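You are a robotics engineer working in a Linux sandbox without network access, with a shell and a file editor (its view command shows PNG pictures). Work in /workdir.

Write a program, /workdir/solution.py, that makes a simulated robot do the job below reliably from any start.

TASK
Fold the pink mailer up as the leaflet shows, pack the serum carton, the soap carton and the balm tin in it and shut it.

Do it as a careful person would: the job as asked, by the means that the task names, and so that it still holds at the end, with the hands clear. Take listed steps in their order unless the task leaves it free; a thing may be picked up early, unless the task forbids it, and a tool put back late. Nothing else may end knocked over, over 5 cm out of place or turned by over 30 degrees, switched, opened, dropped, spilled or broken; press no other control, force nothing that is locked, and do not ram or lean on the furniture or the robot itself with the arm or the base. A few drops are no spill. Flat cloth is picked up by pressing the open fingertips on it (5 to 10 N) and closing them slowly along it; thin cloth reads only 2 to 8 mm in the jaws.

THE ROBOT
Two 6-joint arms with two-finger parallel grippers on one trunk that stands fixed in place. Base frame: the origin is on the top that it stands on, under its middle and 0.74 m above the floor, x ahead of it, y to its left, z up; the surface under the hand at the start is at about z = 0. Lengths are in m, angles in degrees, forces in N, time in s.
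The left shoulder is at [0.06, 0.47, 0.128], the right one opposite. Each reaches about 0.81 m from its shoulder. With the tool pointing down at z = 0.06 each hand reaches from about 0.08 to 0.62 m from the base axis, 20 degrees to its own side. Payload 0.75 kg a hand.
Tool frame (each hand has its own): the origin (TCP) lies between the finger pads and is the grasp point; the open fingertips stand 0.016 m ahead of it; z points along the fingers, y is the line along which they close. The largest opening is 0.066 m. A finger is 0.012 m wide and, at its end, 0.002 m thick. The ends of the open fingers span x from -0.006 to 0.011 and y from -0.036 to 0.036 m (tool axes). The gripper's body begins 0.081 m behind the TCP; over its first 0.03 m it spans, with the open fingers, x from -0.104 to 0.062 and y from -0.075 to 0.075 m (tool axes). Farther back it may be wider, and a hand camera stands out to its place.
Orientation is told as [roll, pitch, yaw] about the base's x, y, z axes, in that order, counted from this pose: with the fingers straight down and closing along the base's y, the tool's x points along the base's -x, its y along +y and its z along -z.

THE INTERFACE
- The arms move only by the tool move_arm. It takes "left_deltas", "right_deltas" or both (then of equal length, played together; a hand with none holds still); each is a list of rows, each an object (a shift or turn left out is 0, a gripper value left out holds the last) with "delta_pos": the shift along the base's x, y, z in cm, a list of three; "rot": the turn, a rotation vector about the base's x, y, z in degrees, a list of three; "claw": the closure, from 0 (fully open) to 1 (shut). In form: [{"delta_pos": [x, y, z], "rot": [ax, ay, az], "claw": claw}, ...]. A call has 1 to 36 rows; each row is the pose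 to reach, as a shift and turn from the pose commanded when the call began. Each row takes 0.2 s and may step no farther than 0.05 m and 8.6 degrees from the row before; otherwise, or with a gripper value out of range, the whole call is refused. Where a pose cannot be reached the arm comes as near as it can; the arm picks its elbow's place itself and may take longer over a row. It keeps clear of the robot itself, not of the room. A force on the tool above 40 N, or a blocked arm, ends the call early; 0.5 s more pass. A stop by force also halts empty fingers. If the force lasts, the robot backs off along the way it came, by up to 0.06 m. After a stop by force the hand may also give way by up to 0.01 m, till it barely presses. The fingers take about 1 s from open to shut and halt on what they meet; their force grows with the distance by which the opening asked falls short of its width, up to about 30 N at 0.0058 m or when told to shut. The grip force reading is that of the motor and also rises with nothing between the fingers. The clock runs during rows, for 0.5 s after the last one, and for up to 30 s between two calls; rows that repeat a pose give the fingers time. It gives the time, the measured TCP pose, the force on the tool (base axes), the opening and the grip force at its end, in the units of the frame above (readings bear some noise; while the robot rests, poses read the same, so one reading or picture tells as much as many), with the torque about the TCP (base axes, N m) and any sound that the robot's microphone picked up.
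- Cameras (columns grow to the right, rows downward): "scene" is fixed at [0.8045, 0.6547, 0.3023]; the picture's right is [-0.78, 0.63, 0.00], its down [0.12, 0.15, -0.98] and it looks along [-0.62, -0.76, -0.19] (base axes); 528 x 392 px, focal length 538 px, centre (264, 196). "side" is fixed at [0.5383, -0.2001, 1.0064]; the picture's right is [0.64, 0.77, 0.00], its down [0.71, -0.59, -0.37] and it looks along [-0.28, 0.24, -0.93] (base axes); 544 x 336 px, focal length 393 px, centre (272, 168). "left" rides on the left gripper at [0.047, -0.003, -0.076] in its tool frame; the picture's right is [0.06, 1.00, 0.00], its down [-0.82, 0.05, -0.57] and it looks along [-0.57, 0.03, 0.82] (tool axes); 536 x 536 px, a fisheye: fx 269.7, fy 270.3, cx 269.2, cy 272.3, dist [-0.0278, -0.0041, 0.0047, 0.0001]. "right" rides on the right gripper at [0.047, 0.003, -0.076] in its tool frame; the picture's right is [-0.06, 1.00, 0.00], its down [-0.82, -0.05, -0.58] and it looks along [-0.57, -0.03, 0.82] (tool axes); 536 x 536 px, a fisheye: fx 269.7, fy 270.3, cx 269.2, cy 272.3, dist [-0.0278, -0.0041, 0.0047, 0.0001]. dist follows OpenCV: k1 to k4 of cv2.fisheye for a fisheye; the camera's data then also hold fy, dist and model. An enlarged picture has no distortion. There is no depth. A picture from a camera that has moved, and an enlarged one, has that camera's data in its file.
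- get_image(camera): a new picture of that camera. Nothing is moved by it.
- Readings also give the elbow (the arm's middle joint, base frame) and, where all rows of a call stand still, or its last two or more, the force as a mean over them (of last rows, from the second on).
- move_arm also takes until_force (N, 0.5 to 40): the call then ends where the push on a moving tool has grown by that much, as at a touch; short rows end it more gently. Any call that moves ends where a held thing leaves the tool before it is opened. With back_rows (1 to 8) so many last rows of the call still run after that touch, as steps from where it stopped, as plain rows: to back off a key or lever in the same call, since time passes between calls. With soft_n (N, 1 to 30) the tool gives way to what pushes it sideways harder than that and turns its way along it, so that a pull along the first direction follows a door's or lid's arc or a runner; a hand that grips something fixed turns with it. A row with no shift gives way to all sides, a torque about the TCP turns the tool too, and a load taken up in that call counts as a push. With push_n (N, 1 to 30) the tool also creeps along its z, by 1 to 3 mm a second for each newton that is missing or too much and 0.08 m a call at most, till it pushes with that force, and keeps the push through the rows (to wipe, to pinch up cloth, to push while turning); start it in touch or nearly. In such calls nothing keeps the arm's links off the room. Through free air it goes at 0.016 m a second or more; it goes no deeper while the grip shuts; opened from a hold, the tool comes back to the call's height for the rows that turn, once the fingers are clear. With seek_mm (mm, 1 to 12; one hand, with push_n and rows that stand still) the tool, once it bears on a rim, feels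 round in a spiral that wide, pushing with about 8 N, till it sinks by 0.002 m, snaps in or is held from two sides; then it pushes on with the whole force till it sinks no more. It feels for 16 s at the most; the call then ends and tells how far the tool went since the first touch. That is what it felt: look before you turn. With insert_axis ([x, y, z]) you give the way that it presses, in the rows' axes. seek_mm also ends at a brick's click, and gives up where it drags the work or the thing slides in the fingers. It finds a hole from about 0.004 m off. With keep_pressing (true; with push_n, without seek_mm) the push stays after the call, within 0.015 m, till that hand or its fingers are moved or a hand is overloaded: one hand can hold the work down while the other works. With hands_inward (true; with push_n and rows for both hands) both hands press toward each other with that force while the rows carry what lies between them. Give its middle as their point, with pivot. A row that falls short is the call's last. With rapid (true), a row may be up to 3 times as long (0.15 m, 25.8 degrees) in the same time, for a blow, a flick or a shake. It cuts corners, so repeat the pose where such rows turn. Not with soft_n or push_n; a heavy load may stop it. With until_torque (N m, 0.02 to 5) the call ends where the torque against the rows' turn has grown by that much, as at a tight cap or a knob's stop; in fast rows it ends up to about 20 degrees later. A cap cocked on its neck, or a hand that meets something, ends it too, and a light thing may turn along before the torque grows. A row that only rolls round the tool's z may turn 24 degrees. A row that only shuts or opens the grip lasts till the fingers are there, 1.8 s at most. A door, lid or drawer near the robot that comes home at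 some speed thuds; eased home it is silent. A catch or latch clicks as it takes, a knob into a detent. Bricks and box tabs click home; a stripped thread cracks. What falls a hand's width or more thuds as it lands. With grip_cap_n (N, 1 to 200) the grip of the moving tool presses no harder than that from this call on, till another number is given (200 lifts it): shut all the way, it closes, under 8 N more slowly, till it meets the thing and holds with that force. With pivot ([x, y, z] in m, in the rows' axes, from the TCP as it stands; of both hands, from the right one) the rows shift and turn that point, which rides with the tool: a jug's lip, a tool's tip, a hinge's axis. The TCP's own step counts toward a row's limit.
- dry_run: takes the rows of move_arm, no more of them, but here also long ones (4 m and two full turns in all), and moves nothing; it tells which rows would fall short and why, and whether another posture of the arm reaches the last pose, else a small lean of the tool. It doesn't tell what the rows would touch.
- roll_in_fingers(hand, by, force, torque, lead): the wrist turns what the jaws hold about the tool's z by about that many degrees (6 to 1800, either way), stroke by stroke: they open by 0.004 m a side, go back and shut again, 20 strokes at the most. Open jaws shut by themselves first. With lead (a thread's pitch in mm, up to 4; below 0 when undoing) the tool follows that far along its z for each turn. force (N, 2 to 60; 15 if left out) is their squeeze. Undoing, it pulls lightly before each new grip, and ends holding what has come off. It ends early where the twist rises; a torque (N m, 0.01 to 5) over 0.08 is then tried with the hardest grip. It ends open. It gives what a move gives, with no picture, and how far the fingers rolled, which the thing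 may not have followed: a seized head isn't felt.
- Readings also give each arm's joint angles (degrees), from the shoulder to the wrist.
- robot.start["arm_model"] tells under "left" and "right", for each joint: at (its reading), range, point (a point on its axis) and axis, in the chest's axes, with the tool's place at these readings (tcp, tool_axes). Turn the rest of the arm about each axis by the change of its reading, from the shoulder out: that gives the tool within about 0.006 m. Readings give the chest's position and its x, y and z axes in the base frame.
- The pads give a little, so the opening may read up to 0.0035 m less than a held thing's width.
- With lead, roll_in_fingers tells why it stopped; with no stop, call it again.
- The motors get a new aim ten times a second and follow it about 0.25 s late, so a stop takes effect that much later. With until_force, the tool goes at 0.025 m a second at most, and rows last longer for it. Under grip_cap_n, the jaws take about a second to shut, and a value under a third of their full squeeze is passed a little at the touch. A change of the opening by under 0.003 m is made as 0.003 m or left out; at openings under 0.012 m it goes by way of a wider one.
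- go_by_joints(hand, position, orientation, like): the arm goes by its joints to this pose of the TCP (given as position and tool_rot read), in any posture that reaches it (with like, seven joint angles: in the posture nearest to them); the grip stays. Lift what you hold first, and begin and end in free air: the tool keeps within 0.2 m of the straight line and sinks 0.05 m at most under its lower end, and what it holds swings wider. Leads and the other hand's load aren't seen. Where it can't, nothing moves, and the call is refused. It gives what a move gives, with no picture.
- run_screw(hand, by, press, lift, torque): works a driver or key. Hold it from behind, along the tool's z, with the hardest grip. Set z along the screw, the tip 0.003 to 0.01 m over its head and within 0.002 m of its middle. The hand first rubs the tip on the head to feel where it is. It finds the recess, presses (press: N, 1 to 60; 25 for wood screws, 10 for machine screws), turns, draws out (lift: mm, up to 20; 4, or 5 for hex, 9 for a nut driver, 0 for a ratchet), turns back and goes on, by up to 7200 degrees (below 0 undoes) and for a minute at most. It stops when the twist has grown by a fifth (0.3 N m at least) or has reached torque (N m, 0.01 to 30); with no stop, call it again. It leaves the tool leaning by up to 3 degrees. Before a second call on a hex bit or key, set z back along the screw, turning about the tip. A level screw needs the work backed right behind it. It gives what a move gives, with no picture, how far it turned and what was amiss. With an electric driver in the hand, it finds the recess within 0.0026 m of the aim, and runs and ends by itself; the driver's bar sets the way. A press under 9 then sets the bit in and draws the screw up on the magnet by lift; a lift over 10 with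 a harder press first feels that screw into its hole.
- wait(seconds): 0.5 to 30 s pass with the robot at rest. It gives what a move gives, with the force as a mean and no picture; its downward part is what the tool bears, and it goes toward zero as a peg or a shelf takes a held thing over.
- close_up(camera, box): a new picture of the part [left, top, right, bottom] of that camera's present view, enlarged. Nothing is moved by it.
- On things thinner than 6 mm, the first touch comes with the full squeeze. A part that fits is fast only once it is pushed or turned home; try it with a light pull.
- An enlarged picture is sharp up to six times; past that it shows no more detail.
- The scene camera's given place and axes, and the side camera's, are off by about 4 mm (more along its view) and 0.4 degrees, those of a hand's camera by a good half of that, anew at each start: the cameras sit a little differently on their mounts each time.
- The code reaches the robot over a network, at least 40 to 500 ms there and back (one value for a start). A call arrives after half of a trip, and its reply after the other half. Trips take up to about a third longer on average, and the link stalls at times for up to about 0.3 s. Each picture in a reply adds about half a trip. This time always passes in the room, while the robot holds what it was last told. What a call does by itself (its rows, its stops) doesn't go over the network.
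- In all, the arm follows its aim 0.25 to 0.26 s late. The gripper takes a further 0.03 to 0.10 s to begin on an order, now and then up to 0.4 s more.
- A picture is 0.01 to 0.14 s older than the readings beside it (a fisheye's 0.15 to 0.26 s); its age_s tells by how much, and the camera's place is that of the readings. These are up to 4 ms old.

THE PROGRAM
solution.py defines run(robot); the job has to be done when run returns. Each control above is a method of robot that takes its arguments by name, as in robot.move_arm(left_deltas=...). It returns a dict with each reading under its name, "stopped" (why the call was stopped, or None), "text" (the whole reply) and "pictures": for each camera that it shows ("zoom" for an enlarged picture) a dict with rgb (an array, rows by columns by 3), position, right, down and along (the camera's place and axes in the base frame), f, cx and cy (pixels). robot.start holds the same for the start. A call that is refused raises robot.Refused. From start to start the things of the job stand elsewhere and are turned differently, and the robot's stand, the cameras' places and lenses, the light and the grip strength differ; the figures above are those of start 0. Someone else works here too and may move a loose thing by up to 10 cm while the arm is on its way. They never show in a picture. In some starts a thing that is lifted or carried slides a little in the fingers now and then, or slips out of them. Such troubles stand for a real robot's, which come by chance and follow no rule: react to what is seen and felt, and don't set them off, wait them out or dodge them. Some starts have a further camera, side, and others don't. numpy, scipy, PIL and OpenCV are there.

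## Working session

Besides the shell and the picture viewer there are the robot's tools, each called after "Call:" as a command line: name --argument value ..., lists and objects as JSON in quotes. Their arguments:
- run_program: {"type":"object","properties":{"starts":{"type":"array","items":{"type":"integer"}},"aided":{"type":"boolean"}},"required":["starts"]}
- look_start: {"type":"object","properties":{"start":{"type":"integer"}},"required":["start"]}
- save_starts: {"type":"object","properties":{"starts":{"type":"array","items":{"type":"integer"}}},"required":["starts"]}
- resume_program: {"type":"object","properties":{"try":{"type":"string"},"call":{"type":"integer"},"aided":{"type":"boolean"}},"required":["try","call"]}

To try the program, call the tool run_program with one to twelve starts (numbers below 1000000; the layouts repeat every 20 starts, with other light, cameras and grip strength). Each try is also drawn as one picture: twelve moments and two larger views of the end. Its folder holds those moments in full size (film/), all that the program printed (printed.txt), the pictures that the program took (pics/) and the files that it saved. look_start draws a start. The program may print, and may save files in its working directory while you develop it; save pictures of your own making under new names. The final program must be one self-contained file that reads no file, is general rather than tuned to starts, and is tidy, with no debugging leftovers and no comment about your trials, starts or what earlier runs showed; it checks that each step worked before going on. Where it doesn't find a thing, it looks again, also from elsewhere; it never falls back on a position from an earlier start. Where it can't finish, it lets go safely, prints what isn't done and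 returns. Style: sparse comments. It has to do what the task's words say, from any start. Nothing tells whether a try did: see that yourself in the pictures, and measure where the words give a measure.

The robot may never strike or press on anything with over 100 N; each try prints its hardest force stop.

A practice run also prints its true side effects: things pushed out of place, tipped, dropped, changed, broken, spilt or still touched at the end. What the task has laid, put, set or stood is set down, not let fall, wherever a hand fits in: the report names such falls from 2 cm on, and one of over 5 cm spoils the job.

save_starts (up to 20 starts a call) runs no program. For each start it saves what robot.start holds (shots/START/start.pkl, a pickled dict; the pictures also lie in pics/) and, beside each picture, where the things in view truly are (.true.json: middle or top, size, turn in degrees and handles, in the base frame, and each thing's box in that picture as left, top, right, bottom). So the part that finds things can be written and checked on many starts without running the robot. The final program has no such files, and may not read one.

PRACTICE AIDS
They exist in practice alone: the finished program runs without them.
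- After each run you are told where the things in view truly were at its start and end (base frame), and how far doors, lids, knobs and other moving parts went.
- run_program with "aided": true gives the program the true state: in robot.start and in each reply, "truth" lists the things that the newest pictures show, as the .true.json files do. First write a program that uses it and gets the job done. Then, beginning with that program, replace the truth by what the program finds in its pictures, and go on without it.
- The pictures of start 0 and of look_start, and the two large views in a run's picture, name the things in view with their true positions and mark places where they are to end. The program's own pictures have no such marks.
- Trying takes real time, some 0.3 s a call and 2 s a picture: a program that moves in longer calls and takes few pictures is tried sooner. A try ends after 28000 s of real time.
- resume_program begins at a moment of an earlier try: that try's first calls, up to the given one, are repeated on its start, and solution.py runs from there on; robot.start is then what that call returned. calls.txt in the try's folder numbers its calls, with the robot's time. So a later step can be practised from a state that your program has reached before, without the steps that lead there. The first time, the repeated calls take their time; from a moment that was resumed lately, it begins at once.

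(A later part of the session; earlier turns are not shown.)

Call:
run_program --starts '[120,121,122,123,135,136,137,138]' --aided true

```text
start 120: the program ran to its end; ended at 849 s after 472 calls; force stops 0; side effects: mailer right side is still touched; mailer right inner is still touched; picture: runs/078_start120/film.png
truly, at the start (base frame, m): pink mailer middle [0.252, -0.11, 0.002], turned 102.0 degrees; serum carton middle [0.211, 0.226, 0.024], turned 91.0 degrees; pink mailer inside top [0.249, -0.111, 0.003], turned 102.0 degrees; soap carton middle [0.281, 0.227, 0.02], turned 84.0 degrees; balm tin middle [0.354, 0.216, 0.02], turned 88.0 degrees; pink mailer front wall middle [0.34, -0.091, 0.002], turned to 0.0 degrees (shut 90.0, open 0.0); pink mailer right front ear middle [0.312, 0.027, 0.002], turned to -0.0 degrees (shut 90.0, open 0.0); pink mailer right outer wall middle [0.225, 0.016, 0.002], turned to -0.0 degrees (shut 90.0, open 0.0); pink mailer left front ear middle [0.365, -0.209, 0.002], turned to -0.0 degrees (shut 90.0, open 0.0); pink mailer right wall top middle [0.217, 0.049, 0.002], turned to 0.0 degrees (shut 90.0, open 0.0); pink mailer left outer wall middle [0.28, -0.236, 0.002], turned to -0.0 degrees (shut 90.0, open 0.0); pink mailer back wall middle [0.165, -0.129, 0.002], turned to -0.0 degrees (shut 90.0, open 0.0); pink mailer right inner wall middle [0.21, 0.082, 0.002], turned to 0.0 degrees (shut 90.0, open 0.0); order board middle [0.283, 0.223, 0.005], turned 88.0 degrees; pink mailer right back ear middle [0.14, -0.011, 0.002], turned to 0.0 degrees (shut 90.0, open 0.0); pink mailer left wall top middle [0.288, -0.269, 0.002], turned to 0.0 degrees (shut 90.0, open 0.0)
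truly, at the end (base frame, m): pink mailer middle [0.267, -0.124, 0.002], turned 99.0 degrees; serum carton middle [0.211, 0.226, 0.024], turned 91.0 degrees; pink mailer inside top [0.263, -0.125, 0.003], turned 99.0 degrees; soap carton middle [0.281, 0.227, 0.02], turned 84.0 degrees; balm tin middle [0.354, 0.216, 0.02], turned 88.0 degrees; pink mailer right inner wall middle [0.253, -0.034, 0.033], turned to 92.4 degrees (shut 90.0, open 0.0); pink mailer right outer wall middle [0.252, -0.027, 0.032], turned to 89.8 degrees (shut 90.0, open 0.0); pink mailer right wall top middle [0.252, -0.03, 0.063], turned to 88.1 degrees (shut 90.0, open 0.0); pink mailer right front ear middle [0.285, -0.025, 0.031], turned to 89.6 degrees (shut 90.0, open 0.0); pink mailer right back ear middle [0.219, -0.036, 0.032], turned to 89.5 degrees (shut 90.0, open 0.0); pink mailer front wall middle [0.325, -0.115, 0.032], turned to 89.7 degrees (shut 90.0, open 0.0); pink mailer right lid wing middle [0.186, -0.026, 0.121], turned to -1.0 degrees (shut 90.0, open 0.0); pink mailer back wall middle [0.208, -0.134, 0.032], turned to 87.8 degrees (shut 90.0, open 0.0); pink mailer left lid wing middle [0.221, -0.242, 0.121], turned to 0.2 degrees (shut 90.0, open 0.0); pink mailer left inner wall middle [0.284, -0.231, 0.067], turned to 73.1 degrees (shut 90.0, open 0.0); pink mailer left wall top middle [0.288, -0.259, 0.053], turned to 33.5 degrees (shut 90.0, open 0.0)
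truly, parts that move: pink mailer front wall turns from 90 (shut) to 0 (open) degrees: 0 at the start, 0 to 161.2 on the way, 89.7 at the end; pink mailer right front ear turns from 90 (shut) to 0 (open) degrees: -0 at the start, -78.8 to 172 on the way, 89.6 at the end; pink mailer right outer wall turns from 90 (shut) to 0 (open) degrees: -0 at the start, -0.1 to 90.6 on the way, 89.8 at the end; pink mailer left front ear turns from 90 (shut) to 0 (open) degrees: -0 at the start, -78.8 to 172 on the way, 89.2 at the end; pink mailer right wall top turns from 90 (shut) to 0 (open) degrees: 0 at the start, -0.5 to 93.6 on the way, 88.1 at the end; pink mailer left outer wall turns from 90 (shut) to 0 (open) degrees: -0 at the start, -0.1 to 90.5 on the way, 51.9 at the end; pink mailer back wall turns from 90 (shut) to 0 (open) degrees: -0 at the start, -0 to 92.3 on the way, 87.8 at the end; pink mailer right inner wall turns from 90 (shut) to 0 (open) degrees: 0 at the start, 0 to 102 on the way, 92.4 at the end
calibrated [7, 8] [ 247.4 -109.6   12.6] 0.86 0.88
STUCK in close_side_right the card did not keep its fold

start 121: the program ran to its end; ended at 771 s after 399 calls; force stops 0; side effects: mailer is still touched; picture: runs/078_start121/film.png
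truly, at the start (base frame, m): pink mailer middle [0.293, -0.135, 0.002], turned 83.0 degrees; serum carton middle [0.199, 0.258, 0.024], turned 79.0 degrees; pink mailer inside top [0.289, -0.134, 0.003], turned 83.0 degrees; soap carton middle [0.268, 0.245, 0.02], turned 72.0 degrees; balm tin middle [0.338, 0.22, 0.02], turned 76.0 degrees; pink mailer right front ear middle [0.396, -0.026, 0.002], turned to -0.0 degrees (shut 90.0, open 0.0); pink mailer right outer wall middle [0.31, -0.007, 0.002], turned to -0.0 degrees (shut 90.0, open 0.0); pink mailer right wall top middle [0.314, 0.027, 0.002], turned to 0.0 degrees (shut 90.0, open 0.0); pink mailer right inner wall middle [0.318, 0.06, 0.002], turned to 0.0 degrees (shut 90.0, open 0.0); pink mailer front wall middle [0.382, -0.146, 0.002], turned to 0.0 degrees (shut 90.0, open 0.0); pink mailer right back ear middle [0.221, -0.003, 0.002], turned to 0.0 degrees (shut 90.0, open 0.0); pink mailer back wall middle [0.204, -0.123, 0.002], turned to -0.0 degrees (shut 90.0, open 0.0); order board middle [0.269, 0.241, 0.005], turned 76.0 degrees; pink mailer left front ear middle [0.365, -0.266, 0.002], turned to -0.0 degrees (shut 90.0, open 0.0); pink mailer right lid wing middle [0.13, -0.003, 0.002], turned to 0.0 degrees (shut 90.0, open 0.0); pink mailer left outer wall middle [0.276, -0.263, 0.002], turned to -0.0 degrees (shut 90.0, open 0.0)
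truly, at the end (base frame, m): pink mailer middle [0.283, -0.124, 0.002], turned 92.0 degrees; serum carton middle [0.199, 0.258, 0.024], turned 79.0 degrees; pink mailer inside top [0.279, -0.125, 0.003], turned 92.0 degrees; soap carton middle [0.268, 0.245, 0.02], turned 72.0 degrees; balm tin middle [0.338, 0.22, 0.02], turned 76.0 degrees; pink mailer left back ear middle [0.198, -0.222, 0.028], turned to 92.3 degrees (shut 90.0, open 0.0); pink mailer back wall middle [0.193, -0.128, 0.002], turned to 0.0 degrees (shut 90.0, open 0.0); pink mailer left outer wall middle [0.288, -0.253, 0.002], turned to 0.1 degrees (shut 90.0, open 0.0); pink mailer front wall middle [0.344, -0.122, 0.032], turned to 85.7 degrees (shut 90.0, open 0.0); pink mailer left wall top middle [0.29, -0.287, 0.002], turned to 0.1 degrees (shut 90.0, open 0.0); pink mailer left front ear middle [0.367, -0.235, 0.029], turned to -44.4 degrees (shut 90.0, open 0.0); pink mailer right inner wall middle [0.275, 0.054, 0.039], turned to 54.4 degrees (shut 90.0, open 0.0); pink mailer right front ear middle [0.314, -0.03, 0.033], turned to 94.6 degrees (shut 90.0, open 0.0); pink mailer left inner wall middle [0.291, -0.32, 0.002], turned to -0.1 degrees (shut 90.0, open 0.0); pink mailer right back ear middle [0.191, -0.034, 0.028], turned to 92.4 degrees (shut 90.0, open 0.0); pink mailer lid middle [0.105, -0.132, 0.002], turned to -0.0 degrees (shut 90.0, open 0.0)
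truly, parts that move: pink mailer right front ear turns from 90 (shut) to 0 (open) degrees: -0 at the start, -78.7 to 172 on the way, 94.6 at the end; pink mailer right outer wall turns from 90 (shut) to 0 (open) degrees: -0 at the start, -0.1 to 71.4 on the way, 9.5 at the end; pink mailer right wall top turns from 90 (shut) to 0 (open) degrees: 0 at the start, -1.5 to 9.2 on the way, -1.5 at the end; pink mailer right inner wall turns from 90 (shut) to 0 (open) degrees: 0 at the start, 0 to 119.5 on the way, 54.4 at the end; pink mailer front wall turns from 90 (shut) to 0 (open) degrees: 0 at the start, 0 to 161.2 on the way, 85.7 at the end; pink mailer right back ear turns from 90 (shut) to 0 (open) degrees: 0 at the start, 0 to 172 on the way, 92.4 at the end; pink mailer back wall turns from 90 (shut) to 0 (open) degrees: -0 at the start, -0 to 0.1 on the way, 0 at the end; pink mailer left front ear turns from 90 (shut) to 0 (open) degrees: -0 at the start, -78.7 to -0 on the way, -44.4 at the end
calibrated [7, 8] [ 290.6 -137.5   -7.4] 1.13 0.97
STUCK in crease_side_left the card did not keep its fold

start 122: the program ran to its end; ended at 1372 s after 705 calls; force stops 0; side effects: order balm was dropped, not set down; balm tin was let fall 6 cm into its place; picture: runs/078_start122/film.png
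truly, at the start (base frame, m): pink mailer middle [0.265, -0.105, 0.002], turned 87.0 degrees; serum carton middle [0.204, 0.222, 0.024], turned 109.0 degrees; pink mailer inside top [0.261, -0.105, 0.003], turned 87.0 degrees; soap carton middle [0.27, 0.245, 0.02], turned 102.0 degrees; balm tin middle [0.344, 0.257, 0.02], turned 106.0 degrees; pink mailer right outer wall middle [0.272, 0.023, 0.002], turned to -0.0 degrees (shut 90.0, open 0.0); pink mailer right wall top middle [0.274, 0.057, 0.002], turned to 0.0 degrees (shut 90.0, open 0.0); pink mailer right front ear middle [0.36, 0.011, 0.002], turned to -0.0 degrees (shut 90.0, open 0.0); pink mailer right back ear middle [0.183, 0.02, 0.002], turned to 0.0 degrees (shut 90.0, open 0.0); pink mailer right inner wall middle [0.276, 0.09, 0.002], turned to 0.0 degrees (shut 90.0, open 0.0); pink mailer front wall middle [0.354, -0.11, 0.002], turned to 0.0 degrees (shut 90.0, open 0.0); pink mailer back wall middle [0.175, -0.1, 0.002], turned to -0.0 degrees (shut 90.0, open 0.0); pink mailer right lid wing middle [0.093, 0.014, 0.002], turned to 0.0 degrees (shut 90.0, open 0.0); order board middle [0.273, 0.242, 0.005], turned 106.0 degrees; pink mailer lid middle [0.088, -0.095, 0.002], turned to -0.0 degrees (shut 90.0, open 0.0); pink mailer left outer wall middle [0.257, -0.234, 0.002], turned to -0.0 degrees (shut 90.0, open 0.0)
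truly, at the end (base frame, m): pink mailer middle [0.254, -0.015, 0.002], turned 88.0 degrees; serum carton middle [0.249, -0.069, 0.018], turned -1.0 degrees; pink mailer inside top [0.25, -0.015, 0.003], turned 88.0 degrees; soap carton middle [0.233, -0.017, 0.014], turned -3.0 degrees; balm tin middle [0.272, 0.101, 0.024], turned -7.0 degrees; pink mailer left wall top middle [0.251, -0.11, 0.062], turned to 93.5 degrees (shut 90.0, open 0.0); pink mailer left outer wall middle [0.251, -0.114, 0.032], turned to 89.6 degrees (shut 90.0, open 0.0); pink mailer left front ear middle [0.284, -0.111, 0.031], turned to 89.5 degrees (shut 90.0, open 0.0); pink mailer right wall top middle [0.258, 0.08, 0.062], turned to 92.7 degrees (shut 90.0, open 0.0); pink mailer left lid wing middle [0.251, -0.101, 0.038], turned to 93.6 degrees (shut 90.0, open 0.0); pink mailer left inner wall middle [0.251, -0.106, 0.032], turned to 85.8 degrees (shut 90.0, open 0.0); pink mailer left back ear middle [0.219, -0.109, 0.03], turned to 89.5 degrees (shut 90.0, open 0.0); pink mailer right outer wall middle [0.258, 0.083, 0.032], turned to 89.6 degrees (shut 90.0, open 0.0); pink mailer right inner wall middle [0.258, 0.076, 0.032], turned to 86.6 degrees (shut 90.0, open 0.0); pink mailer right lid wing middle [0.258, 0.071, 0.038], turned to 93.1 degrees (shut 90.0, open 0.0); order board middle [0.273, 0.242, 0.005], turned 106.0 degrees
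truly, parts that move: pink mailer right outer wall turns from 90 (shut) to 0 (open) degrees: -0 at the start, -0.1 to 90.4 on the way, 89.6 at the end; pink mailer right wall top turns from 90 (shut) to 0 (open) degrees: 0 at the start, -0.1 to 99.1 on the way, 92.7 at the end; pink mailer right front ear turns from 90 (shut) to 0 (open) degrees: -0 at the start, -78.7 to 172 on the way, 89.5 at the end; pink mailer right back ear turns from 90 (shut) to 0 (open) degrees: 0 at the start, 0 to 172 on the way, 89.5 at the end; pink mailer right inner wall turns from 90 (shut) to 0 (open) degrees: 0 at the start, 0 to 110.2 on the way, 86.6 at the end; pink mailer front wall turns from 90 (shut) to 0 (open) degrees: 0 at the start, 0 to 161.2 on the way, 89.2 at the end; pink mailer back wall turns from 90 (shut) to 0 (open) degrees: -0 at the start, -0 to 92.3 on the way, 91.2 at the end; pink mailer right lid wing turns from 90 (shut) to 0 (open) degrees: 0 at the start, -1.5 to 172 on the way, 93.1 at the end
calibrated [7, 8] [262.9 -99.1  -2.7] 0.97 0.93
dev drop pack_serum 127
Starting a step anew, as dev drop
dev drop pack_soap 138
Starting a step anew, as dev drop
dev drop pack_balm 130
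Starting a step anew, as dev drop
Starting a step anew, as the balm tin is nowhere to be seen
Starting a step anew, as the balm tin is nowhere to be seen
Starting a step anew, as the balm tin is nowhere to be seen
Starting a step anew, as the balm tin is nowhere to be seen
Starting a step anew, as the balm tin is nowhere to be seen
Starting a step anew, as the balm tin is nowhere to be seen
STUCK in pack_balm the balm tin is nowhere to be seen
DONE shut

start 123: the program ran to its end; ended at 945 s after 489 calls; force stops 0; side effects: mailer right side is still touched; mailer right inner is still touched; picture: runs/078_start123/film.png
truly, at the start (base frame, m): pink mailer middle [0.247, -0.126, 0.002], turned 105.0 degrees; serum carton middle [0.191, 0.237, 0.024], turned 98.0 degrees; pink mailer inside top [0.243, -0.127, 0.003], turned 105.0 degrees; soap carton middle [0.26, 0.247, 0.02], turned 91.0 degrees; balm tin middle [0.335, 0.245, 0.02], turned 95.0 degrees; pink mailer front wall middle [0.334, -0.103, 0.002], turned to 0.0 degrees (shut 90.0, open 0.0); pink mailer right front ear middle [0.302, 0.014, 0.002], turned to -0.0 degrees (shut 90.0, open 0.0); order board middle [0.263, 0.243, 0.005], turned 95.0 degrees; pink mailer left front ear middle [0.363, -0.221, 0.002], turned to -0.0 degrees (shut 90.0, open 0.0); pink mailer right outer wall middle [0.215, -0.001, 0.002], turned to -0.0 degrees (shut 90.0, open 0.0); pink mailer right wall top middle [0.206, 0.032, 0.002], turned to 0.0 degrees (shut 90.0, open 0.0); pink mailer left outer wall middle [0.28, -0.251, 0.002], turned to -0.0 degrees (shut 90.0, open 0.0); pink mailer back wall middle [0.16, -0.148, 0.002], turned to -0.0 degrees (shut 90.0, open 0.0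); pink mailer right inner wall middle [0.198, 0.064, 0.002], turned to 0.0 degrees (shut 90.0, open 0.0); pink mailer left wall top middle [0.288, -0.283, 0.002], turned to 0.0 degrees (shut 90.0, open 0.0); pink mailer right back ear middle [0.131, -0.031, 0.002], turned to 0.0 degrees (shut 90.0, open 0.0)
truly, at the end (base frame, m): pink mailer middle [0.279, -0.132, 0.002], turned 95.0 degrees; serum carton middle [0.191, 0.237, 0.024], turned 98.0 degrees; pink mailer inside top [0.275, -0.132, 0.003], turned 95.0 degrees; soap carton middle [0.26, 0.247, 0.02], turned 91.0 degrees; balm tin middle [0.335, 0.245, 0.02], turned 95.0 degrees; pink mailer right inner wall middle [0.271, -0.04, 0.033], turned to 90.8 degrees (shut 90.0, open 0.0); pink mailer right outer wall middle [0.27, -0.033, 0.032], turned to 89.6 degrees (shut 90.0, open 0.0); pink mailer right wall top middle [0.271, -0.037, 0.063], turned to 89.6 degrees (shut 90.0, open 0.0); pink mailer right front ear middle [0.304, -0.034, 0.031], turned to 89.5 degrees (shut 90.0, open 0.0); pink mailer right back ear middle [0.237, -0.04, 0.032], turned to 89.5 degrees (shut 90.0, open 0.0); pink mailer right lid wing middle [0.205, -0.028, 0.121], turned to -1.0 degrees (shut 90.0, open 0.0); pink mailer front wall middle [0.338, -0.126, 0.032], turned to 89.5 degrees (shut 90.0, open 0.0); pink mailer back wall middle [0.219, -0.137, 0.032], turned to 87.5 degrees (shut 90.0, open 0.0); pink mailer left lid wing middle [0.225, -0.246, 0.121], turned to 0.2 degrees (shut 90.0, open 0.0); pink mailer left inner wall middle [0.289, -0.239, 0.067], turned to 72.1 degrees (shut 90.0, open 0.0); pink mailer left wall top middle [0.291, -0.267, 0.053], turned to 36.0 degrees (shut 90.0, open 0.0)
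truly, parts that move: pink mailer front wall turns from 90 (shut) to 0 (open) degrees: 0 at the start, 0 to 161.2 on the way, 89.5 at the end; pink mailer right front ear turns from 90 (shut) to 0 (open) degrees: -0 at the start, -78.7 to 172 on the way, 89.5 at the end; pink mailer left front ear turns from 90 (shut) to 0 (open) degrees: -0 at the start, -78.7 to 172 on the way, 89.1 at the end; pink mailer right outer wall turns from 90 (shut) to 0 (open) degrees: -0 at the start, -0.1 to 90.4 on the way, 89.6 at the end; pink mailer right wall top turns from 90 (shut) to 0 (open) degrees: 0 at the start, 0 to 97.9 on the way, 89.6 at the end; pink mailer left outer wall turns from 90 (shut) to 0 (open) degrees: -0 at the start, -0.1 to 90.4 on the way, 51.9 at the end; pink mailer back wall turns from 90 (shut) to 0 (open) degrees: -0 at the start, -0 to 92.3 on the way, 87.5 at the end; pink mailer right inner wall turns from 90 (shut) to 0 (open) degrees: 0 at the start, 0 to 106.8 on the way, 90.8 at the end
calibrated [7, 8] [ 247.2 -127.8   14.1] 0.62 0.95
STUCK in close_side_right the card did not keep its fold

start 135: the program ran to its end; ended at 1110 s after 687 calls; force stops 0; side effects: none; picture: runs/078_start135/film.png
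truly, at the start (base frame, m): pink mailer middle [0.273, -0.128, 0.002], turned 82.0 degrees; serum carton middle [0.196, 0.228, 0.024], turned 103.0 degrees; pink mailer inside top [0.269, -0.128, 0.003], turned 82.0 degrees; soap carton middle [0.264, 0.243, 0.02], turned 96.0 degrees; balm tin middle [0.339, 0.247, 0.02], turned 100.0 degrees; pink mailer right front ear middle [0.378, -0.021, 0.002], turned to -0.0 degrees (shut 90.0, open 0.0); pink mailer right outer wall middle [0.292, -0.001, 0.002], turned to -0.0 degrees (shut 90.0, open 0.0); pink mailer right wall top middle [0.296, 0.033, 0.002], turned to 0.0 degrees (shut 90.0, open 0.0); pink mailer front wall middle [0.361, -0.141, 0.002], turned to 0.0 degrees (shut 90.0, open 0.0); pink mailer right inner wall middle [0.301, 0.066, 0.002], turned to 0.0 degrees (shut 90.0, open 0.0); pink mailer right back ear middle [0.203, 0.004, 0.002], turned to 0.0 degrees (shut 90.0, open 0.0); pink mailer back wall middle [0.184, -0.116, 0.002], turned to -0.0 degrees (shut 90.0, open 0.0); pink mailer left front ear middle [0.343, -0.261, 0.002], turned to -0.0 degrees (shut 90.0, open 0.0); order board middle [0.267, 0.239, 0.005], turned 100.0 degrees; pink mailer left outer wall middle [0.255, -0.256, 0.002], turned to -0.0 degrees (shut 90.0, open 0.0); pink mailer right lid wing middle [0.112, 0.005, 0.002], turned to 0.0 degrees (shut 90.0, open 0.0)
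truly, at the end (base frame, m): pink mailer middle [0.244, -0.016, 0.002], turned 87.0 degrees; serum carton middle [0.237, -0.071, 0.018], turned -4.0 degrees; pink mailer inside top [0.24, -0.016, 0.003], turned 87.0 degrees; soap carton middle [0.221, -0.021, 0.014], turned -3.0 degrees; balm tin middle [0.216, 0.034, 0.027], turned 167.0 degrees; pink mailer left wall top middle [0.24, -0.111, 0.062], turned to 93.6 degrees (shut 90.0, open 0.0); pink mailer right back ear middle [0.216, 0.08, 0.03], turned to 89.5 degrees (shut 90.0, open 0.0); pink mailer left outer wall middle [0.24, -0.115, 0.032], turned to 89.6 degrees (shut 90.0, open 0.0); pink mailer left front ear middle [0.273, -0.113, 0.031], turned to 89.5 degrees (shut 90.0, open 0.0); pink mailer right wall top middle [0.248, 0.079, 0.062], turned to 93.3 degrees (shut 90.0, open 0.0); pink mailer left lid wing middle [0.24, -0.102, 0.038], turned to 92.0 degrees (shut 90.0, open 0.0); pink mailer left inner wall middle [0.24, -0.108, 0.032], turned to 85.7 degrees (shut 90.0, open 0.0); pink mailer right outer wall middle [0.249, 0.082, 0.032], turned to 89.6 degrees (shut 90.0, open 0.0); pink mailer left back ear middle [0.208, -0.11, 0.03], turned to 89.5 degrees (shut 90.0, open 0.0); pink mailer right inner wall middle [0.248, 0.075, 0.032], turned to 86.0 degrees (shut 90.0, open 0.0); pink mailer right lid wing middle [0.248, 0.07, 0.038], turned to 92.0 degrees (shut 90.0, open 0.0)
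truly, parts that move: pink mailer right front ear turns from 90 (shut) to 0 (open) degrees: -0 at the start, -78.8 to 172 on the way, 89.5 at the end; pink mailer right outer wall turns from 90 (shut) to 0 (open) degrees: -0 at the start, -0.1 to 92 on the way, 89.6 at the end; pink mailer right wall top turns from 90 (shut) to 0 (open) degrees: 0 at the start, 0 to 95 on the way, 93.3 at the end; pink mailer front wall turns from 90 (shut) to 0 (open) degrees: 0 at the start, 0 to 161.2 on the way, 89.2 at the end; pink mailer right inner wall turns from 90 (shut) to 0 (open) degrees: 0 at the start, 0 to 102.9 on the way, 86 at the end; pink mailer right back ear turns from 90 (shut) to 0 (open) degrees: 0 at the start, 0 to 172 on the way, 89.5 at the end; pink mailer back wall turns from 90 (shut) to 0 (open) degrees: -0 at the start, -0 to 92.3 on the way, 91.2 at the end; pink mailer left front ear turns from 90 (shut) to 0 (open) degrees: -0 at the start, -78.8 to 172 on the way, 89.5 at the end
calibrated [7, 8] [ 276.6 -125.8   -7.7] 1.07 0.93
dev drop pack_serum 129
Starting a step anew, as dev drop
dev drop pack_soap 94
Starting a step anew, as dev drop
dev drop pack_balm 78
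Starting a step anew, as dev drop
Starting a step anew, as the balm tin is nowhere to be seen
Starting a step anew, as the balm tin is nowhere to be seen
Starting a step anew, as the balm tin is nowhere to be seen
Starting a step anew, as the balm tin is nowhere to be seen
Starting a step anew, as the balm tin is nowhere to be seen
Starting a step anew, as the balm tin is nowhere to be seen
STUCK in pack_balm the balm tin is nowhere to be seen
DONE shut

start 136: the program ran to its end; ended at 2125 s after 1298 calls; force stops 0; side effects: order balm was dropped, not set down; balm tin was let fall 8 cm into its place; picture: runs/078_start136/film.png
truly, at the start (base frame, m): pink mailer middle [0.266, -0.124, 0.002], turned 123.0 degrees; serum carton middle [0.189, 0.2, 0.024], turned 104.0 degrees; pink mailer inside top [0.263, -0.126, 0.003], turned 123.0 degrees; soap carton middle [0.257, 0.217, 0.02], turned 97.0 degrees; balm tin middle [0.331, 0.223, 0.02], turned 101.0 degrees; order board middle [0.26, 0.213, 0.005], turned 101.0 degrees; pink mailer front wall middle [0.341, -0.076, 0.002], turned to 0.0 degrees (shut 90.0, open 0.0); pink mailer right front ear middle [0.275, 0.026, 0.002], turned to -0.0 degrees (shut 90.0, open 0.0); pink mailer right outer wall middle [0.197, -0.015, 0.002], turned to -0.0 degrees (shut 90.0, open 0.0); pink mailer right wall top middle [0.179, 0.013, 0.002], turned to 0.0 degrees (shut 90.0, open 0.0); pink mailer back wall middle [0.191, -0.172, 0.002], turned to -0.0 degrees (shut 90.0, open 0.0); pink mailer right inner wall middle [0.161, 0.041, 0.002], turned to 0.0 degrees (shut 90.0, open 0.0); pink mailer right back ear middle [0.127, -0.069, 0.002], turned to 0.0 degrees (shut 90.0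, open 0.0); pink mailer left front ear middle [0.406, -0.179, 0.002], turned to -0.0 degrees (shut 90.0, open 0.0); pink mailer left outer wall middle [0.336, -0.233, 0.002], turned to -0.0 degrees (shut 90.0, open 0.0); pink mailer left wall top middle [0.354, -0.261, 0.002], turned to 0.0 degrees (shut 90.0, open 0.0)
truly, at the end (base frame, m): pink mailer middle [0.238, -0.014, 0.002], turned 89.0 degrees; serum carton middle [0.231, -0.068, 0.018], turned -2.0 degrees; soap carton middle [0.215, -0.019, 0.014], turned -1.0 degrees; balm tin middle [0.267, 0.032, 0.014], turned -36.0 degrees; pink mailer left wall top middle [0.236, -0.109, 0.062], turned to 93.5 degrees (shut 90.0, open 0.0); pink mailer right back ear middle [0.207, 0.082, 0.03], turned to 89.5 degrees (shut 90.0, open 0.0); pink mailer right wall top middle [0.24, 0.081, 0.062], turned to 93.5 degrees (shut 90.0, open 0.0); pink mailer left outer wall middle [0.236, -0.112, 0.032], turned to 89.6 degrees (shut 90.0, open 0.0); pink mailer left front ear middle [0.269, -0.109, 0.031], turned to 89.5 degrees (shut 90.0, open 0.0); pink mailer left lid wing middle [0.236, -0.1, 0.038], turned to 92.4 degrees (shut 90.0, open 0.0); pink mailer left inner wall middle [0.236, -0.105, 0.032], turned to 85.9 degrees (shut 90.0, open 0.0); pink mailer right outer wall middle [0.24, 0.085, 0.032], turned to 89.6 degrees (shut 90.0, open 0.0); pink mailer left back ear middle [0.204, -0.108, 0.03], turned to 89.5 degrees (shut 90.0, open 0.0); pink mailer right inner wall middle [0.24, 0.078, 0.032], turned to 85.8 degrees (shut 90.0, open 0.0); pink mailer right lid wing middle [0.239, 0.072, 0.038], turned to 92.0 degrees (shut 90.0, open 0.0); order board middle [0.26, 0.213, 0.005], turned 101.0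 degrees
truly, parts that move: pink mailer front wall turns from 90 (shut) to 0 (open) degrees: 0 at the start, 0 to 161.2 on the way, 89.2 at the end; pink mailer right front ear turns from 90 (shut) to 0 (open) degrees: -0 at the start, -78.8 to 172 on the way, 89.5 at the end; pink mailer right outer wall turns from 90 (shut) to 0 (open) degrees: -0 at the start, -0 to 91.8 on the way, 89.6 at the end; pink mailer right wall top turns from 90 (shut) to 0 (open) degrees: 0 at the start, -1.7 to 97.9 on the way, 93.5 at the end; pink mailer back wall turns from 90 (shut) to 0 (open) degrees: -0 at the start, -0 to 92.3 on the way, 91.2 at the end; pink mailer right inner wall turns from 90 (shut) to 0 (open) degrees: 0 at the start, 0 to 110.3 on the way, 85.8 at the end; pink mailer right back ear turns from 90 (shut) to 0 (open) degrees: 0 at the start, 0 to 172 on the way, 89.5 at the end; pink mailer left front ear turns from 90 (shut) to 0 (open) degrees: -0 at the start, -78.8 to 172 on the way, 89.5 at the end
calibrated [7, 8] [ 269.7 -125.2   32.6] 0.69 0.99
Starting a step anew, as stopped in row 6 (left hand): the held thing left the tool; the commanded pose is now the measured one
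dev drop pack_serum 80
Starting a step anew, as dev drop
dev drop pack_soap 76
Starting a step anew, as dev drop
dev drop pack_balm 86
Starting a step anew, as dev drop
Starting a step anew, as the balm tin cannot be got at
Starting a step anew, as the balm tin cannot be got at
Starting a step anew, as the balm tin cannot be got at
Starting a step anew, as the balm tin cannot be got at
Starting a step anew, as the balm tin cannot be got at
Starting a step anew, as the balm tin cannot be got at
STUCK in pack_balm the balm tin cannot be got at
DONE shut

start 137: the program ran to its end; ended at 1167 s after 660 calls; force stops 0; side effects: none; picture: runs/078_start137/film.png
truly, at the start (base frame, m): pink mailer middle [0.279, -0.105, 0.002], turned 71.0 degrees; serum carton middle [0.207, 0.229, 0.024], turned 97.0 degrees; pink mailer inside top [0.276, -0.103, 0.003], turned 71.0 degrees; soap carton middle [0.277, 0.238, 0.02], turned 90.0 degrees; balm tin middle [0.351, 0.235, 0.02], turned 94.0 degrees; pink mailer right outer wall middle [0.322, 0.017, 0.002], turned to -0.0 degrees (shut 90.0, open 0.0); pink mailer back wall middle [0.195, -0.075, 0.002], turned to -0.0 degrees (shut 90.0, open 0.0); pink mailer right back ear middle [0.236, 0.039, 0.002], turned to 0.0 degrees (shut 90.0, open 0.0); pink mailer right wall top middle [0.333, 0.049, 0.002], turned to 0.0 degrees (shut 90.0, open 0.0); pink mailer front wall middle [0.364, -0.134, 0.002], turned to 0.0 degrees (shut 90.0, open 0.0); pink mailer right front ear middle [0.403, -0.019, 0.002], turned to -0.0 degrees (shut 90.0, open 0.0); pink mailer right inner wall middle [0.344, 0.08, 0.002], turned to 0.0 degrees (shut 90.0, open 0.0); pink mailer lid middle [0.112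, -0.046, 0.002], turned to -0.0 degrees (shut 90.0, open 0.0); pink mailer right lid wing middle [0.147, 0.058, 0.002], turned to 0.0 degrees (shut 90.0, open 0.0); order board middle [0.279, 0.234, 0.005], turned 94.0 degrees; pink mailer left outer wall middle [0.237, -0.226, 0.002], turned to -0.0 degrees (shut 90.0, open 0.0)
truly, at the end (base frame, m): pink mailer middle [0.24, -0.021, 0.002], turned 88.0 degrees; serum carton middle [0.234, -0.077, 0.018], turned -4.0 degrees; pink mailer inside top [0.236, -0.02, 0.003], turned 88.0 degrees; soap carton middle [0.219, -0.024, 0.014], turned -2.0 degrees; balm tin middle [0.265, 0.022, 0.014], turned -58.0 degrees; pink mailer left wall top middle [0.236, -0.116, 0.062], turned to 93.5 degrees (shut 90.0, open 0.0); pink mailer left outer wall middle [0.236, -0.119, 0.032], turned to 89.6 degrees (shut 90.0, open 0.0); pink mailer right wall top middle [0.244, 0.075, 0.062], turned to 92.7 degrees (shut 90.0, open 0.0); pink mailer left lid wing middle [0.236, -0.107, 0.038], turned to 92.5 degrees (shut 90.0, open 0.0); pink mailer left front ear middle [0.269, -0.117, 0.031], turned to 89.5 degrees (shut 90.0, open 0.0); pink mailer left inner wall middle [0.236, -0.112, 0.032], turned to 85.8 degrees (shut 90.0, open 0.0); pink mailer left back ear middle [0.204, -0.114, 0.03], turned to 89.5 degrees (shut 90.0, open 0.0); pink mailer right outer wall middle [0.244, 0.078, 0.032], turned to 89.6 degrees (shut 90.0, open 0.0); pink mailer right inner wall middle [0.243, 0.071, 0.032], turned to 86.6 degrees (shut 90.0, open 0.0); pink mailer right lid wing middle [0.243, 0.065, 0.038], turned to 92.6 degrees (shut 90.0, open 0.0); pink mailer right front ear middle [0.277, 0.073, 0.031], turned to 89.5 degrees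 (shut 90.0, open 0.0)
truly, parts that move: pink mailer right outer wall turns from 90 (shut) to 0 (open) degrees: -0 at the start, -0.1 to 90.4 on the way, 89.6 at the end; pink mailer back wall turns from 90 (shut) to 0 (open) degrees: -0 at the start, -0 to 92.3 on the way, 91.2 at the end; pink mailer right back ear turns from 90 (shut) to 0 (open) degrees: 0 at the start, 0 to 172 on the way, 89.5 at the end; pink mailer right wall top turns from 90 (shut) to 0 (open) degrees: 0 at the start, -1.7 to 97.7 on the way, 92.7 at the end; pink mailer front wall turns from 90 (shut) to 0 (open) degrees: 0 at the start, 0 to 161.1 on the way, 89.2 at the end; pink mailer right front ear turns from 90 (shut) to 0 (open) degrees: -0 at the start, -78.5 to 172 on the way, 89.5 at the end; pink mailer right inner wall turns from 90 (shut) to 0 (open) degrees: 0 at the start, 0 to 100.6 on the way, 86.6 at the end; pink mailer lid turns from 90 (shut) to 0 (open) degrees: -0 at the start, -0.4 to 91.1 on the way, 91.1 at the end
calibrated [7, 8] [ 283.8 -100.4  -18.4] 1.43 0.94
dev drop pack_serum 141
Starting a step anew, as dev drop
dev drop pack_soap 142
Starting a step anew, as dev drop
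dev drop pack_balm 106
Starting a step anew, as dev drop
DONE shut

start 138: the program ran to its end; ended at 729 s after 414 calls; force stops 0; side effects: none; picture: runs/078_start138/film.png
truly, at the start (base frame, m): pink mailer middle [0.272, -0.11, 0.002], turned 119.0 degrees; serum carton middle [0.202, 0.211, 0.024], turned 95.0 degrees; pink mailer inside top [0.268, -0.112, 0.003], turned 119.0 degrees; soap carton middle [0.271, 0.217, 0.02], turned 88.0 degrees; balm tin middle [0.346, 0.211, 0.02], turned 92.0 degrees; pink mailer front wall middle [0.35, -0.067, 0.002], turned to 0.0 degrees (shut 90.0, open 0.0); pink mailer right front ear middle [0.291, 0.039, 0.002], turned to -0.0 degrees (shut 90.0, open 0.0); pink mailer left front ear middle [0.408, -0.174, 0.002], turned to -0.0 degrees (shut 90.0, open 0.0); pink mailer right outer wall middle [0.21, 0.003, 0.002], turned to -0.0 degrees (shut 90.0, open 0.0); pink mailer right wall top middle [0.193, 0.033, 0.002], turned to 0.0 degrees (shut 90.0, open 0.0); pink mailer left outer wall middle [0.334, -0.223, 0.002], turned to -0.0 degrees (shut 90.0, open 0.0); pink mailer back wall middle [0.193, -0.153, 0.002], turned to -0.0 degrees (shut 90.0, open 0.0); pink mailer right inner wall middle [0.177, 0.062, 0.002], turned to 0.0 degrees (shut 90.0, open 0.0); pink mailer left wall top middle [0.351, -0.253, 0.002], turned to 0.0 degrees (shut 90.0, open 0.0); pink mailer right back ear middle [0.136, -0.046, 0.002], turned to 0.0 degrees (shut 90.0, open 0.0); order board middle [0.274, 0.213, 0.005], turned 92.0 degrees
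truly, at the end (base frame, m): pink mailer middle [0.283, -0.116, 0.039], turned 114.0 degrees; serum carton middle [0.202, 0.211, 0.024], turned 95.0 degrees; pink mailer inside top [0.279, -0.118, 0.037], turned 114.0 degrees; soap carton middle [0.271, 0.217, 0.02], turned 88.0 degrees; balm tin middle [0.346, 0.211, 0.02], turned 92.0 degrees; pink mailer right front ear middle [0.251, -0.026, 0.086], turned to 89.5 degrees (shut 90.0, open 0.0); pink mailer right inner wall middle [0.194, -0.019, 0.09], turned to 70.1 degrees (shut 90.0, open 0.0); pink mailer right wall top middle [0.198, 0.006, 0.072], turned to 27.8 degrees (shut 90.0, open 0.0); pink mailer left front ear middle [0.372, -0.201, 0.11], turned to -43.6 degrees (shut 90.0, open 0.0); pink mailer right outer wall middle [0.221, -0.011, 0.054], turned to 40.1 degrees (shut 90.0, open 0.0); pink mailer left wall top middle [0.35, -0.265, 0.039], turned to 0.1 degrees (shut 90.0, open 0.0); pink mailer left inner wall middle [0.364, -0.295, 0.04], turned to -0.0 degrees (shut 90.0, open 0.0); pink mailer left outer wall middle [0.336, -0.234, 0.039], turned to 0.3 degrees (shut 90.0, open 0.0); pink mailer front wall middle [0.31, -0.104, 0.101], turned to 83.5 degrees (shut 90.0, open 0.0); pink mailer left back ear middle [0.255, -0.233, 0.03], turned to 90.3 degrees (shut 90.0, open 0.0); pink mailer right back ear middle [0.176, -0.06, 0.029], turned to 88.7 degrees (shut 90.0, open 0.0)
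truly, parts that move: pink mailer front wall turns from 90 (shut) to 0 (open) degrees: 0 at the start, 0 to 161 on the way, 83.5 at the end; pink mailer right front ear turns from 90 (shut) to 0 (open) degrees: -0 at the start, -78 to 172 on the way, 89.5 at the end; pink mailer left front ear turns from 90 (shut) to 0 (open) degrees: -0 at the start, -78 to -0 on the way, -43.6 at the end; pink mailer right outer wall turns from 90 (shut) to 0 (open) degrees: -0 at the start, -0.1 to 91.9 on the way, 40.1 at the end; pink mailer right wall top turns from 90 (shut) to 0 (open) degrees: 0 at the start, 0 to 72.9 on the way, 27.8 at the end; pink mailer left outer wall turns from 90 (shut) to 0 (open) degrees: -0 at the start, -0 to 1.9 on the way, 0.3 at the end; pink mailer back wall turns from 90 (shut) to 0 (open) degrees: -0 at the start, -0 to 92.3 on the way, 42.1 at the end; pink mailer right inner wall turns from 90 (shut) to 0 (open) degrees: 0 at the start, 0 to 120.7 on the way, 70.1 at the end
calibrated [7, 8] [ 272.5 -108.7   28.8] 0.8 0.99
Starting a step anew, as the left hand cannot reach [247. -14.  51.]
Starting a step anew, as the left hand cannot reach [233.  47.  51.]
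Starting a step anew, as the mailer cannot be made out
STUCK in close_side_left the mailer cannot be made out
```

```bash
cd /workdir && python3 dev/story.py 078_start120 078_start123 078_start121 078_start138 2>&1 | cut -c1-420; diff <(cat /tmp/dev_bak_077/job.py /tmp/dev_bak_077/plan.py) <(cat dev/job.py dev/plan.py) | head -50
```

```text
===== 078_start120 gauge [-5.   0.4  0. ]
square                  39  
lift_front              55 85 f0.95 front 26/26 
fold_front              85 94 f0.96 front 96/96 
lift_back_ear_right     94 117 f0.98 baea- 23/24 
fold_back_ear_right    117 125 f0.97 baea- 93/93 
lift_back_ear_left     125 147 f0.97 baea+ 25/26 
fold_back_ear_left     147 155 f0.97 baea+ 93/93 
fold_front_ear_left    155 176 f0.95 front 87/86 frea+ 96/95 
lift_side_left         176 188 f0.97 ou+ -1/? to+ 16/? in+ 11/29 
crease_side_left       188 203 f0.94 ou+ 16/? to+ 13/? in+ 10/28 | 217 f0.94 ou+ 36/? to+ 48/47 in+ 32/31 
close_side_left        217 236 f0.93 back 92/92 | 256 f0.84 ou+ 89/? to+ 85/80 in+ 95/? 243:STOP(close_side/roll_side,in row 7 (left hand): the held thing )
lock_side_left         256 275 f0.93 ou+ 90/? to+ 84/? in+ 95/? 270:CLICK2(seat_side)
fold_front_ear_right   275 296 f0.95 front 89/89 frea- 96/94 
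lift_side_right        296 310 f0.95 ou- -1/? to- 12/? in- 9/? 
crease_side_right      310 324 f0.89 ou- 33/? to- 54/33 in- 37/55 
close_side_right       324 342 f0.85 ou- 49/? to- 63/34 in- 42/70 | 360 f0.85 ou- 49/? to- 63/34 in- 43/71 | 378 f0.86 ou- 49/? to- 62/34 in- 42/72 | 396 f0.85 ou- 49/? to- 63/34 in- 42/72 | 416 f0.84 ou- 49/? to- 62/34 in- 42/73 | 434 f0.79 ou- 49/? to- 63/34 in- 42/73 | 454 f0.85 ou- 49/? to- 63/34 in- 42/73 | 472 f0.85 ou- 49/? to- 63/34 in- 42/73 401:STOP(roll_side/along_side,in row 8 (right hand): the held thing
===== 078_start123 gauge [-0.  -1.8 -0.5]
square                  39  
lift_front              74 102 f0.95 front 27/26 
fold_front             102 111 f0.94 front 96/96 
lift_back_ear_right    111 134 f0.98 baea- 2/2 | 148 f0.95 baea- 25/27 
fold_back_ear_right    148 156 f0.96 baea- 92/93 
lift_back_ear_left     156 180 f0.97 baea+ 26/27 
fold_back_ear_left     180 188 f0.94 baea+ 93/94 
fold_front_ear_left    188 209 f0.91 front 87/86 frea+ 94/95 
lift_side_left         209 223 f0.89 ou+ -0/? to+ 16/? in+ 10/27 
crease_side_left       223 238 f0.85 ou+ 37/? to+ 48/50 in+ 32/29 
close_side_left        238 257 f0.85 back 92/91 | 275 f0.87 ou+ 89/? to+ 85/78 in+ 95/? 
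lock_side_left         275 293 f0.93 ou+ 91/? to+ 84/? in+ 95/? 288:CLICK2(seat_side)
fold_front_ear_right   293 314 f0.93 front 88/89 frea- 88/90 
lift_side_right        314 328 f0.94 ou- -1/? to- 12/? in- 8/? 
crease_side_right      328 343 f0.92 ou- 34/? to- 55/36 in- 37/54 
close_side_right       343 361 f0.87 ou- 48/? to- 63/36 in- 43/68 | 379 f0.82 ou- 48/? to- 63/36 in- 42/71 | 397 f0.82 ou- 48/? to- 63/36 in- 42/72 | 415 f0.82 ou- 48/? to- 63/36 in- 42/72 | 433 f0.80 ou- 48/? to- 63/36 in- 42/72 | 453 f0.81 ou- 48/? to- 63/36 in- 42/72 | 471 f0.81 ou- 48/? to- 63/36 in- 43/72 | 489 f0.82 ou- 48/? to- 63/36 in- 42/72 440:STOP(close_side/roll_side,in row 7 (right hand): the held thing
===== 078_start121 gauge [-2.6 -2.9  0. ]
square                  39  
lift_front              57 86 f0.97 front -0/0 | 106 f0.97 front -0/0 | 128 f0.98 front -0/0 | 150 f0.95 front 26/26 
fold_front             150 159 f0.96 front 96/96 
lift_back_ear_right    159 181 f0.99 baea- 22/22 
fold_back_ear_right    181 216 f0.99 baea- 92/93 
lift_back_ear_left     216 240 f0.97 baea+ 27/28 
fold_back_ear_left     240 248 f0.97 baea+ 93/93 
fold_front_ear_left    248 269 f0.96 front 87/87 frea+ 94/95 
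lift_side_left         269 283 f0.97 ou+ 0/? to+ 17/? in+ 12/33 
crease_side_left       283 297 f0.95 ou+ 8/? to+ 17/? in+ 11/33 | 311 f0.95 ou+ 11/? to+ 17/? in+ 12/33 | 326 f0.97 ou+ 12/? to+ 17/-0 in+ 11/30 | 340 f0.94 ou+ 16/? to+ 13/-0 in+ 10/31 | 355 f0.95 ou+ 16/? to+ 13/-0 in+ 10/29 | 369 f0.95 ou+ 16/? to+ 13/-0 in+ 9/29 | 384 f0.95 ou+ 16/? to+ 13/-0 in+ 9/28 | 399 f0.95 ou+ 9/? to+ 29/? in+ 21/54 
===== 078_start138 gauge [ 0.7  1.3 -0. ]
square                  39  
lift_front              73 101 f0.95 front 26/25 
fold_front             101 110 f0.96 front 97/96 
lift_back_ear_right    110 133 f0.97 baea- -0/0 | 147 f0.97 baea- 21/22 
fold_back_ear_right    147 155 f0.97 baea- 92/93 
lift_back_ear_left     155 177 f0.97 baea+ 25/25 
fold_back_ear_left     177 185 f0.97 baea+ 93/93 
fold_front_ear_left    185 206 f0.96 front 87/86 frea+ 96/95 
lift_side_left         206 219 f0.95 ou+ -1/? to+ 17/? in+ 12/29 
crease_side_left       219 234 f0.88 ou+ 39/? to+ 43/40 in+ 30/30 
close_side_left        234 253 f0.79 back 92/91 | 271 f0.73 ou+ 62/? to+ 65/33 in+ 44/76 | 274 f0.70 back 86/86 | 295 f0.70 ou+ 59/? to+ 65/32 in+ 43/75 | 298 f0.68 back 84/84 | 319 f0.68 ou+ 53/? to+ 63/31 in+ 42/76 | 322 f0.68 back 82/83 | 343 f0.69 ou+ 53/? to+ 63/30 in+ 42/76 | 346 f0.69 back 82/83 | 360 f0.35 e[ 9.5  0.2 -0.9] ou+ 72/51 to+ 49/28 in+ 32/70 | 364 f0.80 e[13.7  4.3  0.1] ou+ 50/51 to+ 49/28 in+ 32
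225c225
<     def seat_side(self, s):
---
>     def seat_side(self, h, s):
227,232c227,232
<         def at(z, force=0.): return Pose(vec(14, 91 * s, z), Ry(12) @ inward('right', 8 * s, 180), 0, -force * UP)
<         self.travel(right=[at(125), at(90)])
<         self.go(step=5, right=[at(72)])
<         self.rig.settle('right')
<         self.go(step=3, hold=2, right=[at(65, f) for f in (0, 5, 10, 15, 20)])
<         self.go(right=[at(66), at(90)])
---
>         def at(z, force=0.): return Pose(vec(14, 91 * s, z), Ry(12) @ inward(h, -8 * s * SIDE[h], 180), 0, -force * UP)
>         self.travel(**{h: [at(125), at(90)]})
>         self.go(step=5, **{h: [at(72)]})
>         self.rig.settle(h)
>         self.go(step=3, hold=2, **{h: [at(65, f) for f in (0, 5, 10, 15, 20)]})
>         self.go(**{h: [at(66), at(90)]})
532c532
<                 self.seat_side(s)
---
>                 self.seat_side('right', s)
549a550,555
>     def firm_side(self):
>         """Till the second side wall stood, the sagging back wall's ear has kept the first one from going right down."""
>         self.bring_box()
>         self.seat_side('left', 1)
>         self.see('left', ('outer', 1))
> 
709a716
>         yield self.firm_side, None, None, 0
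```

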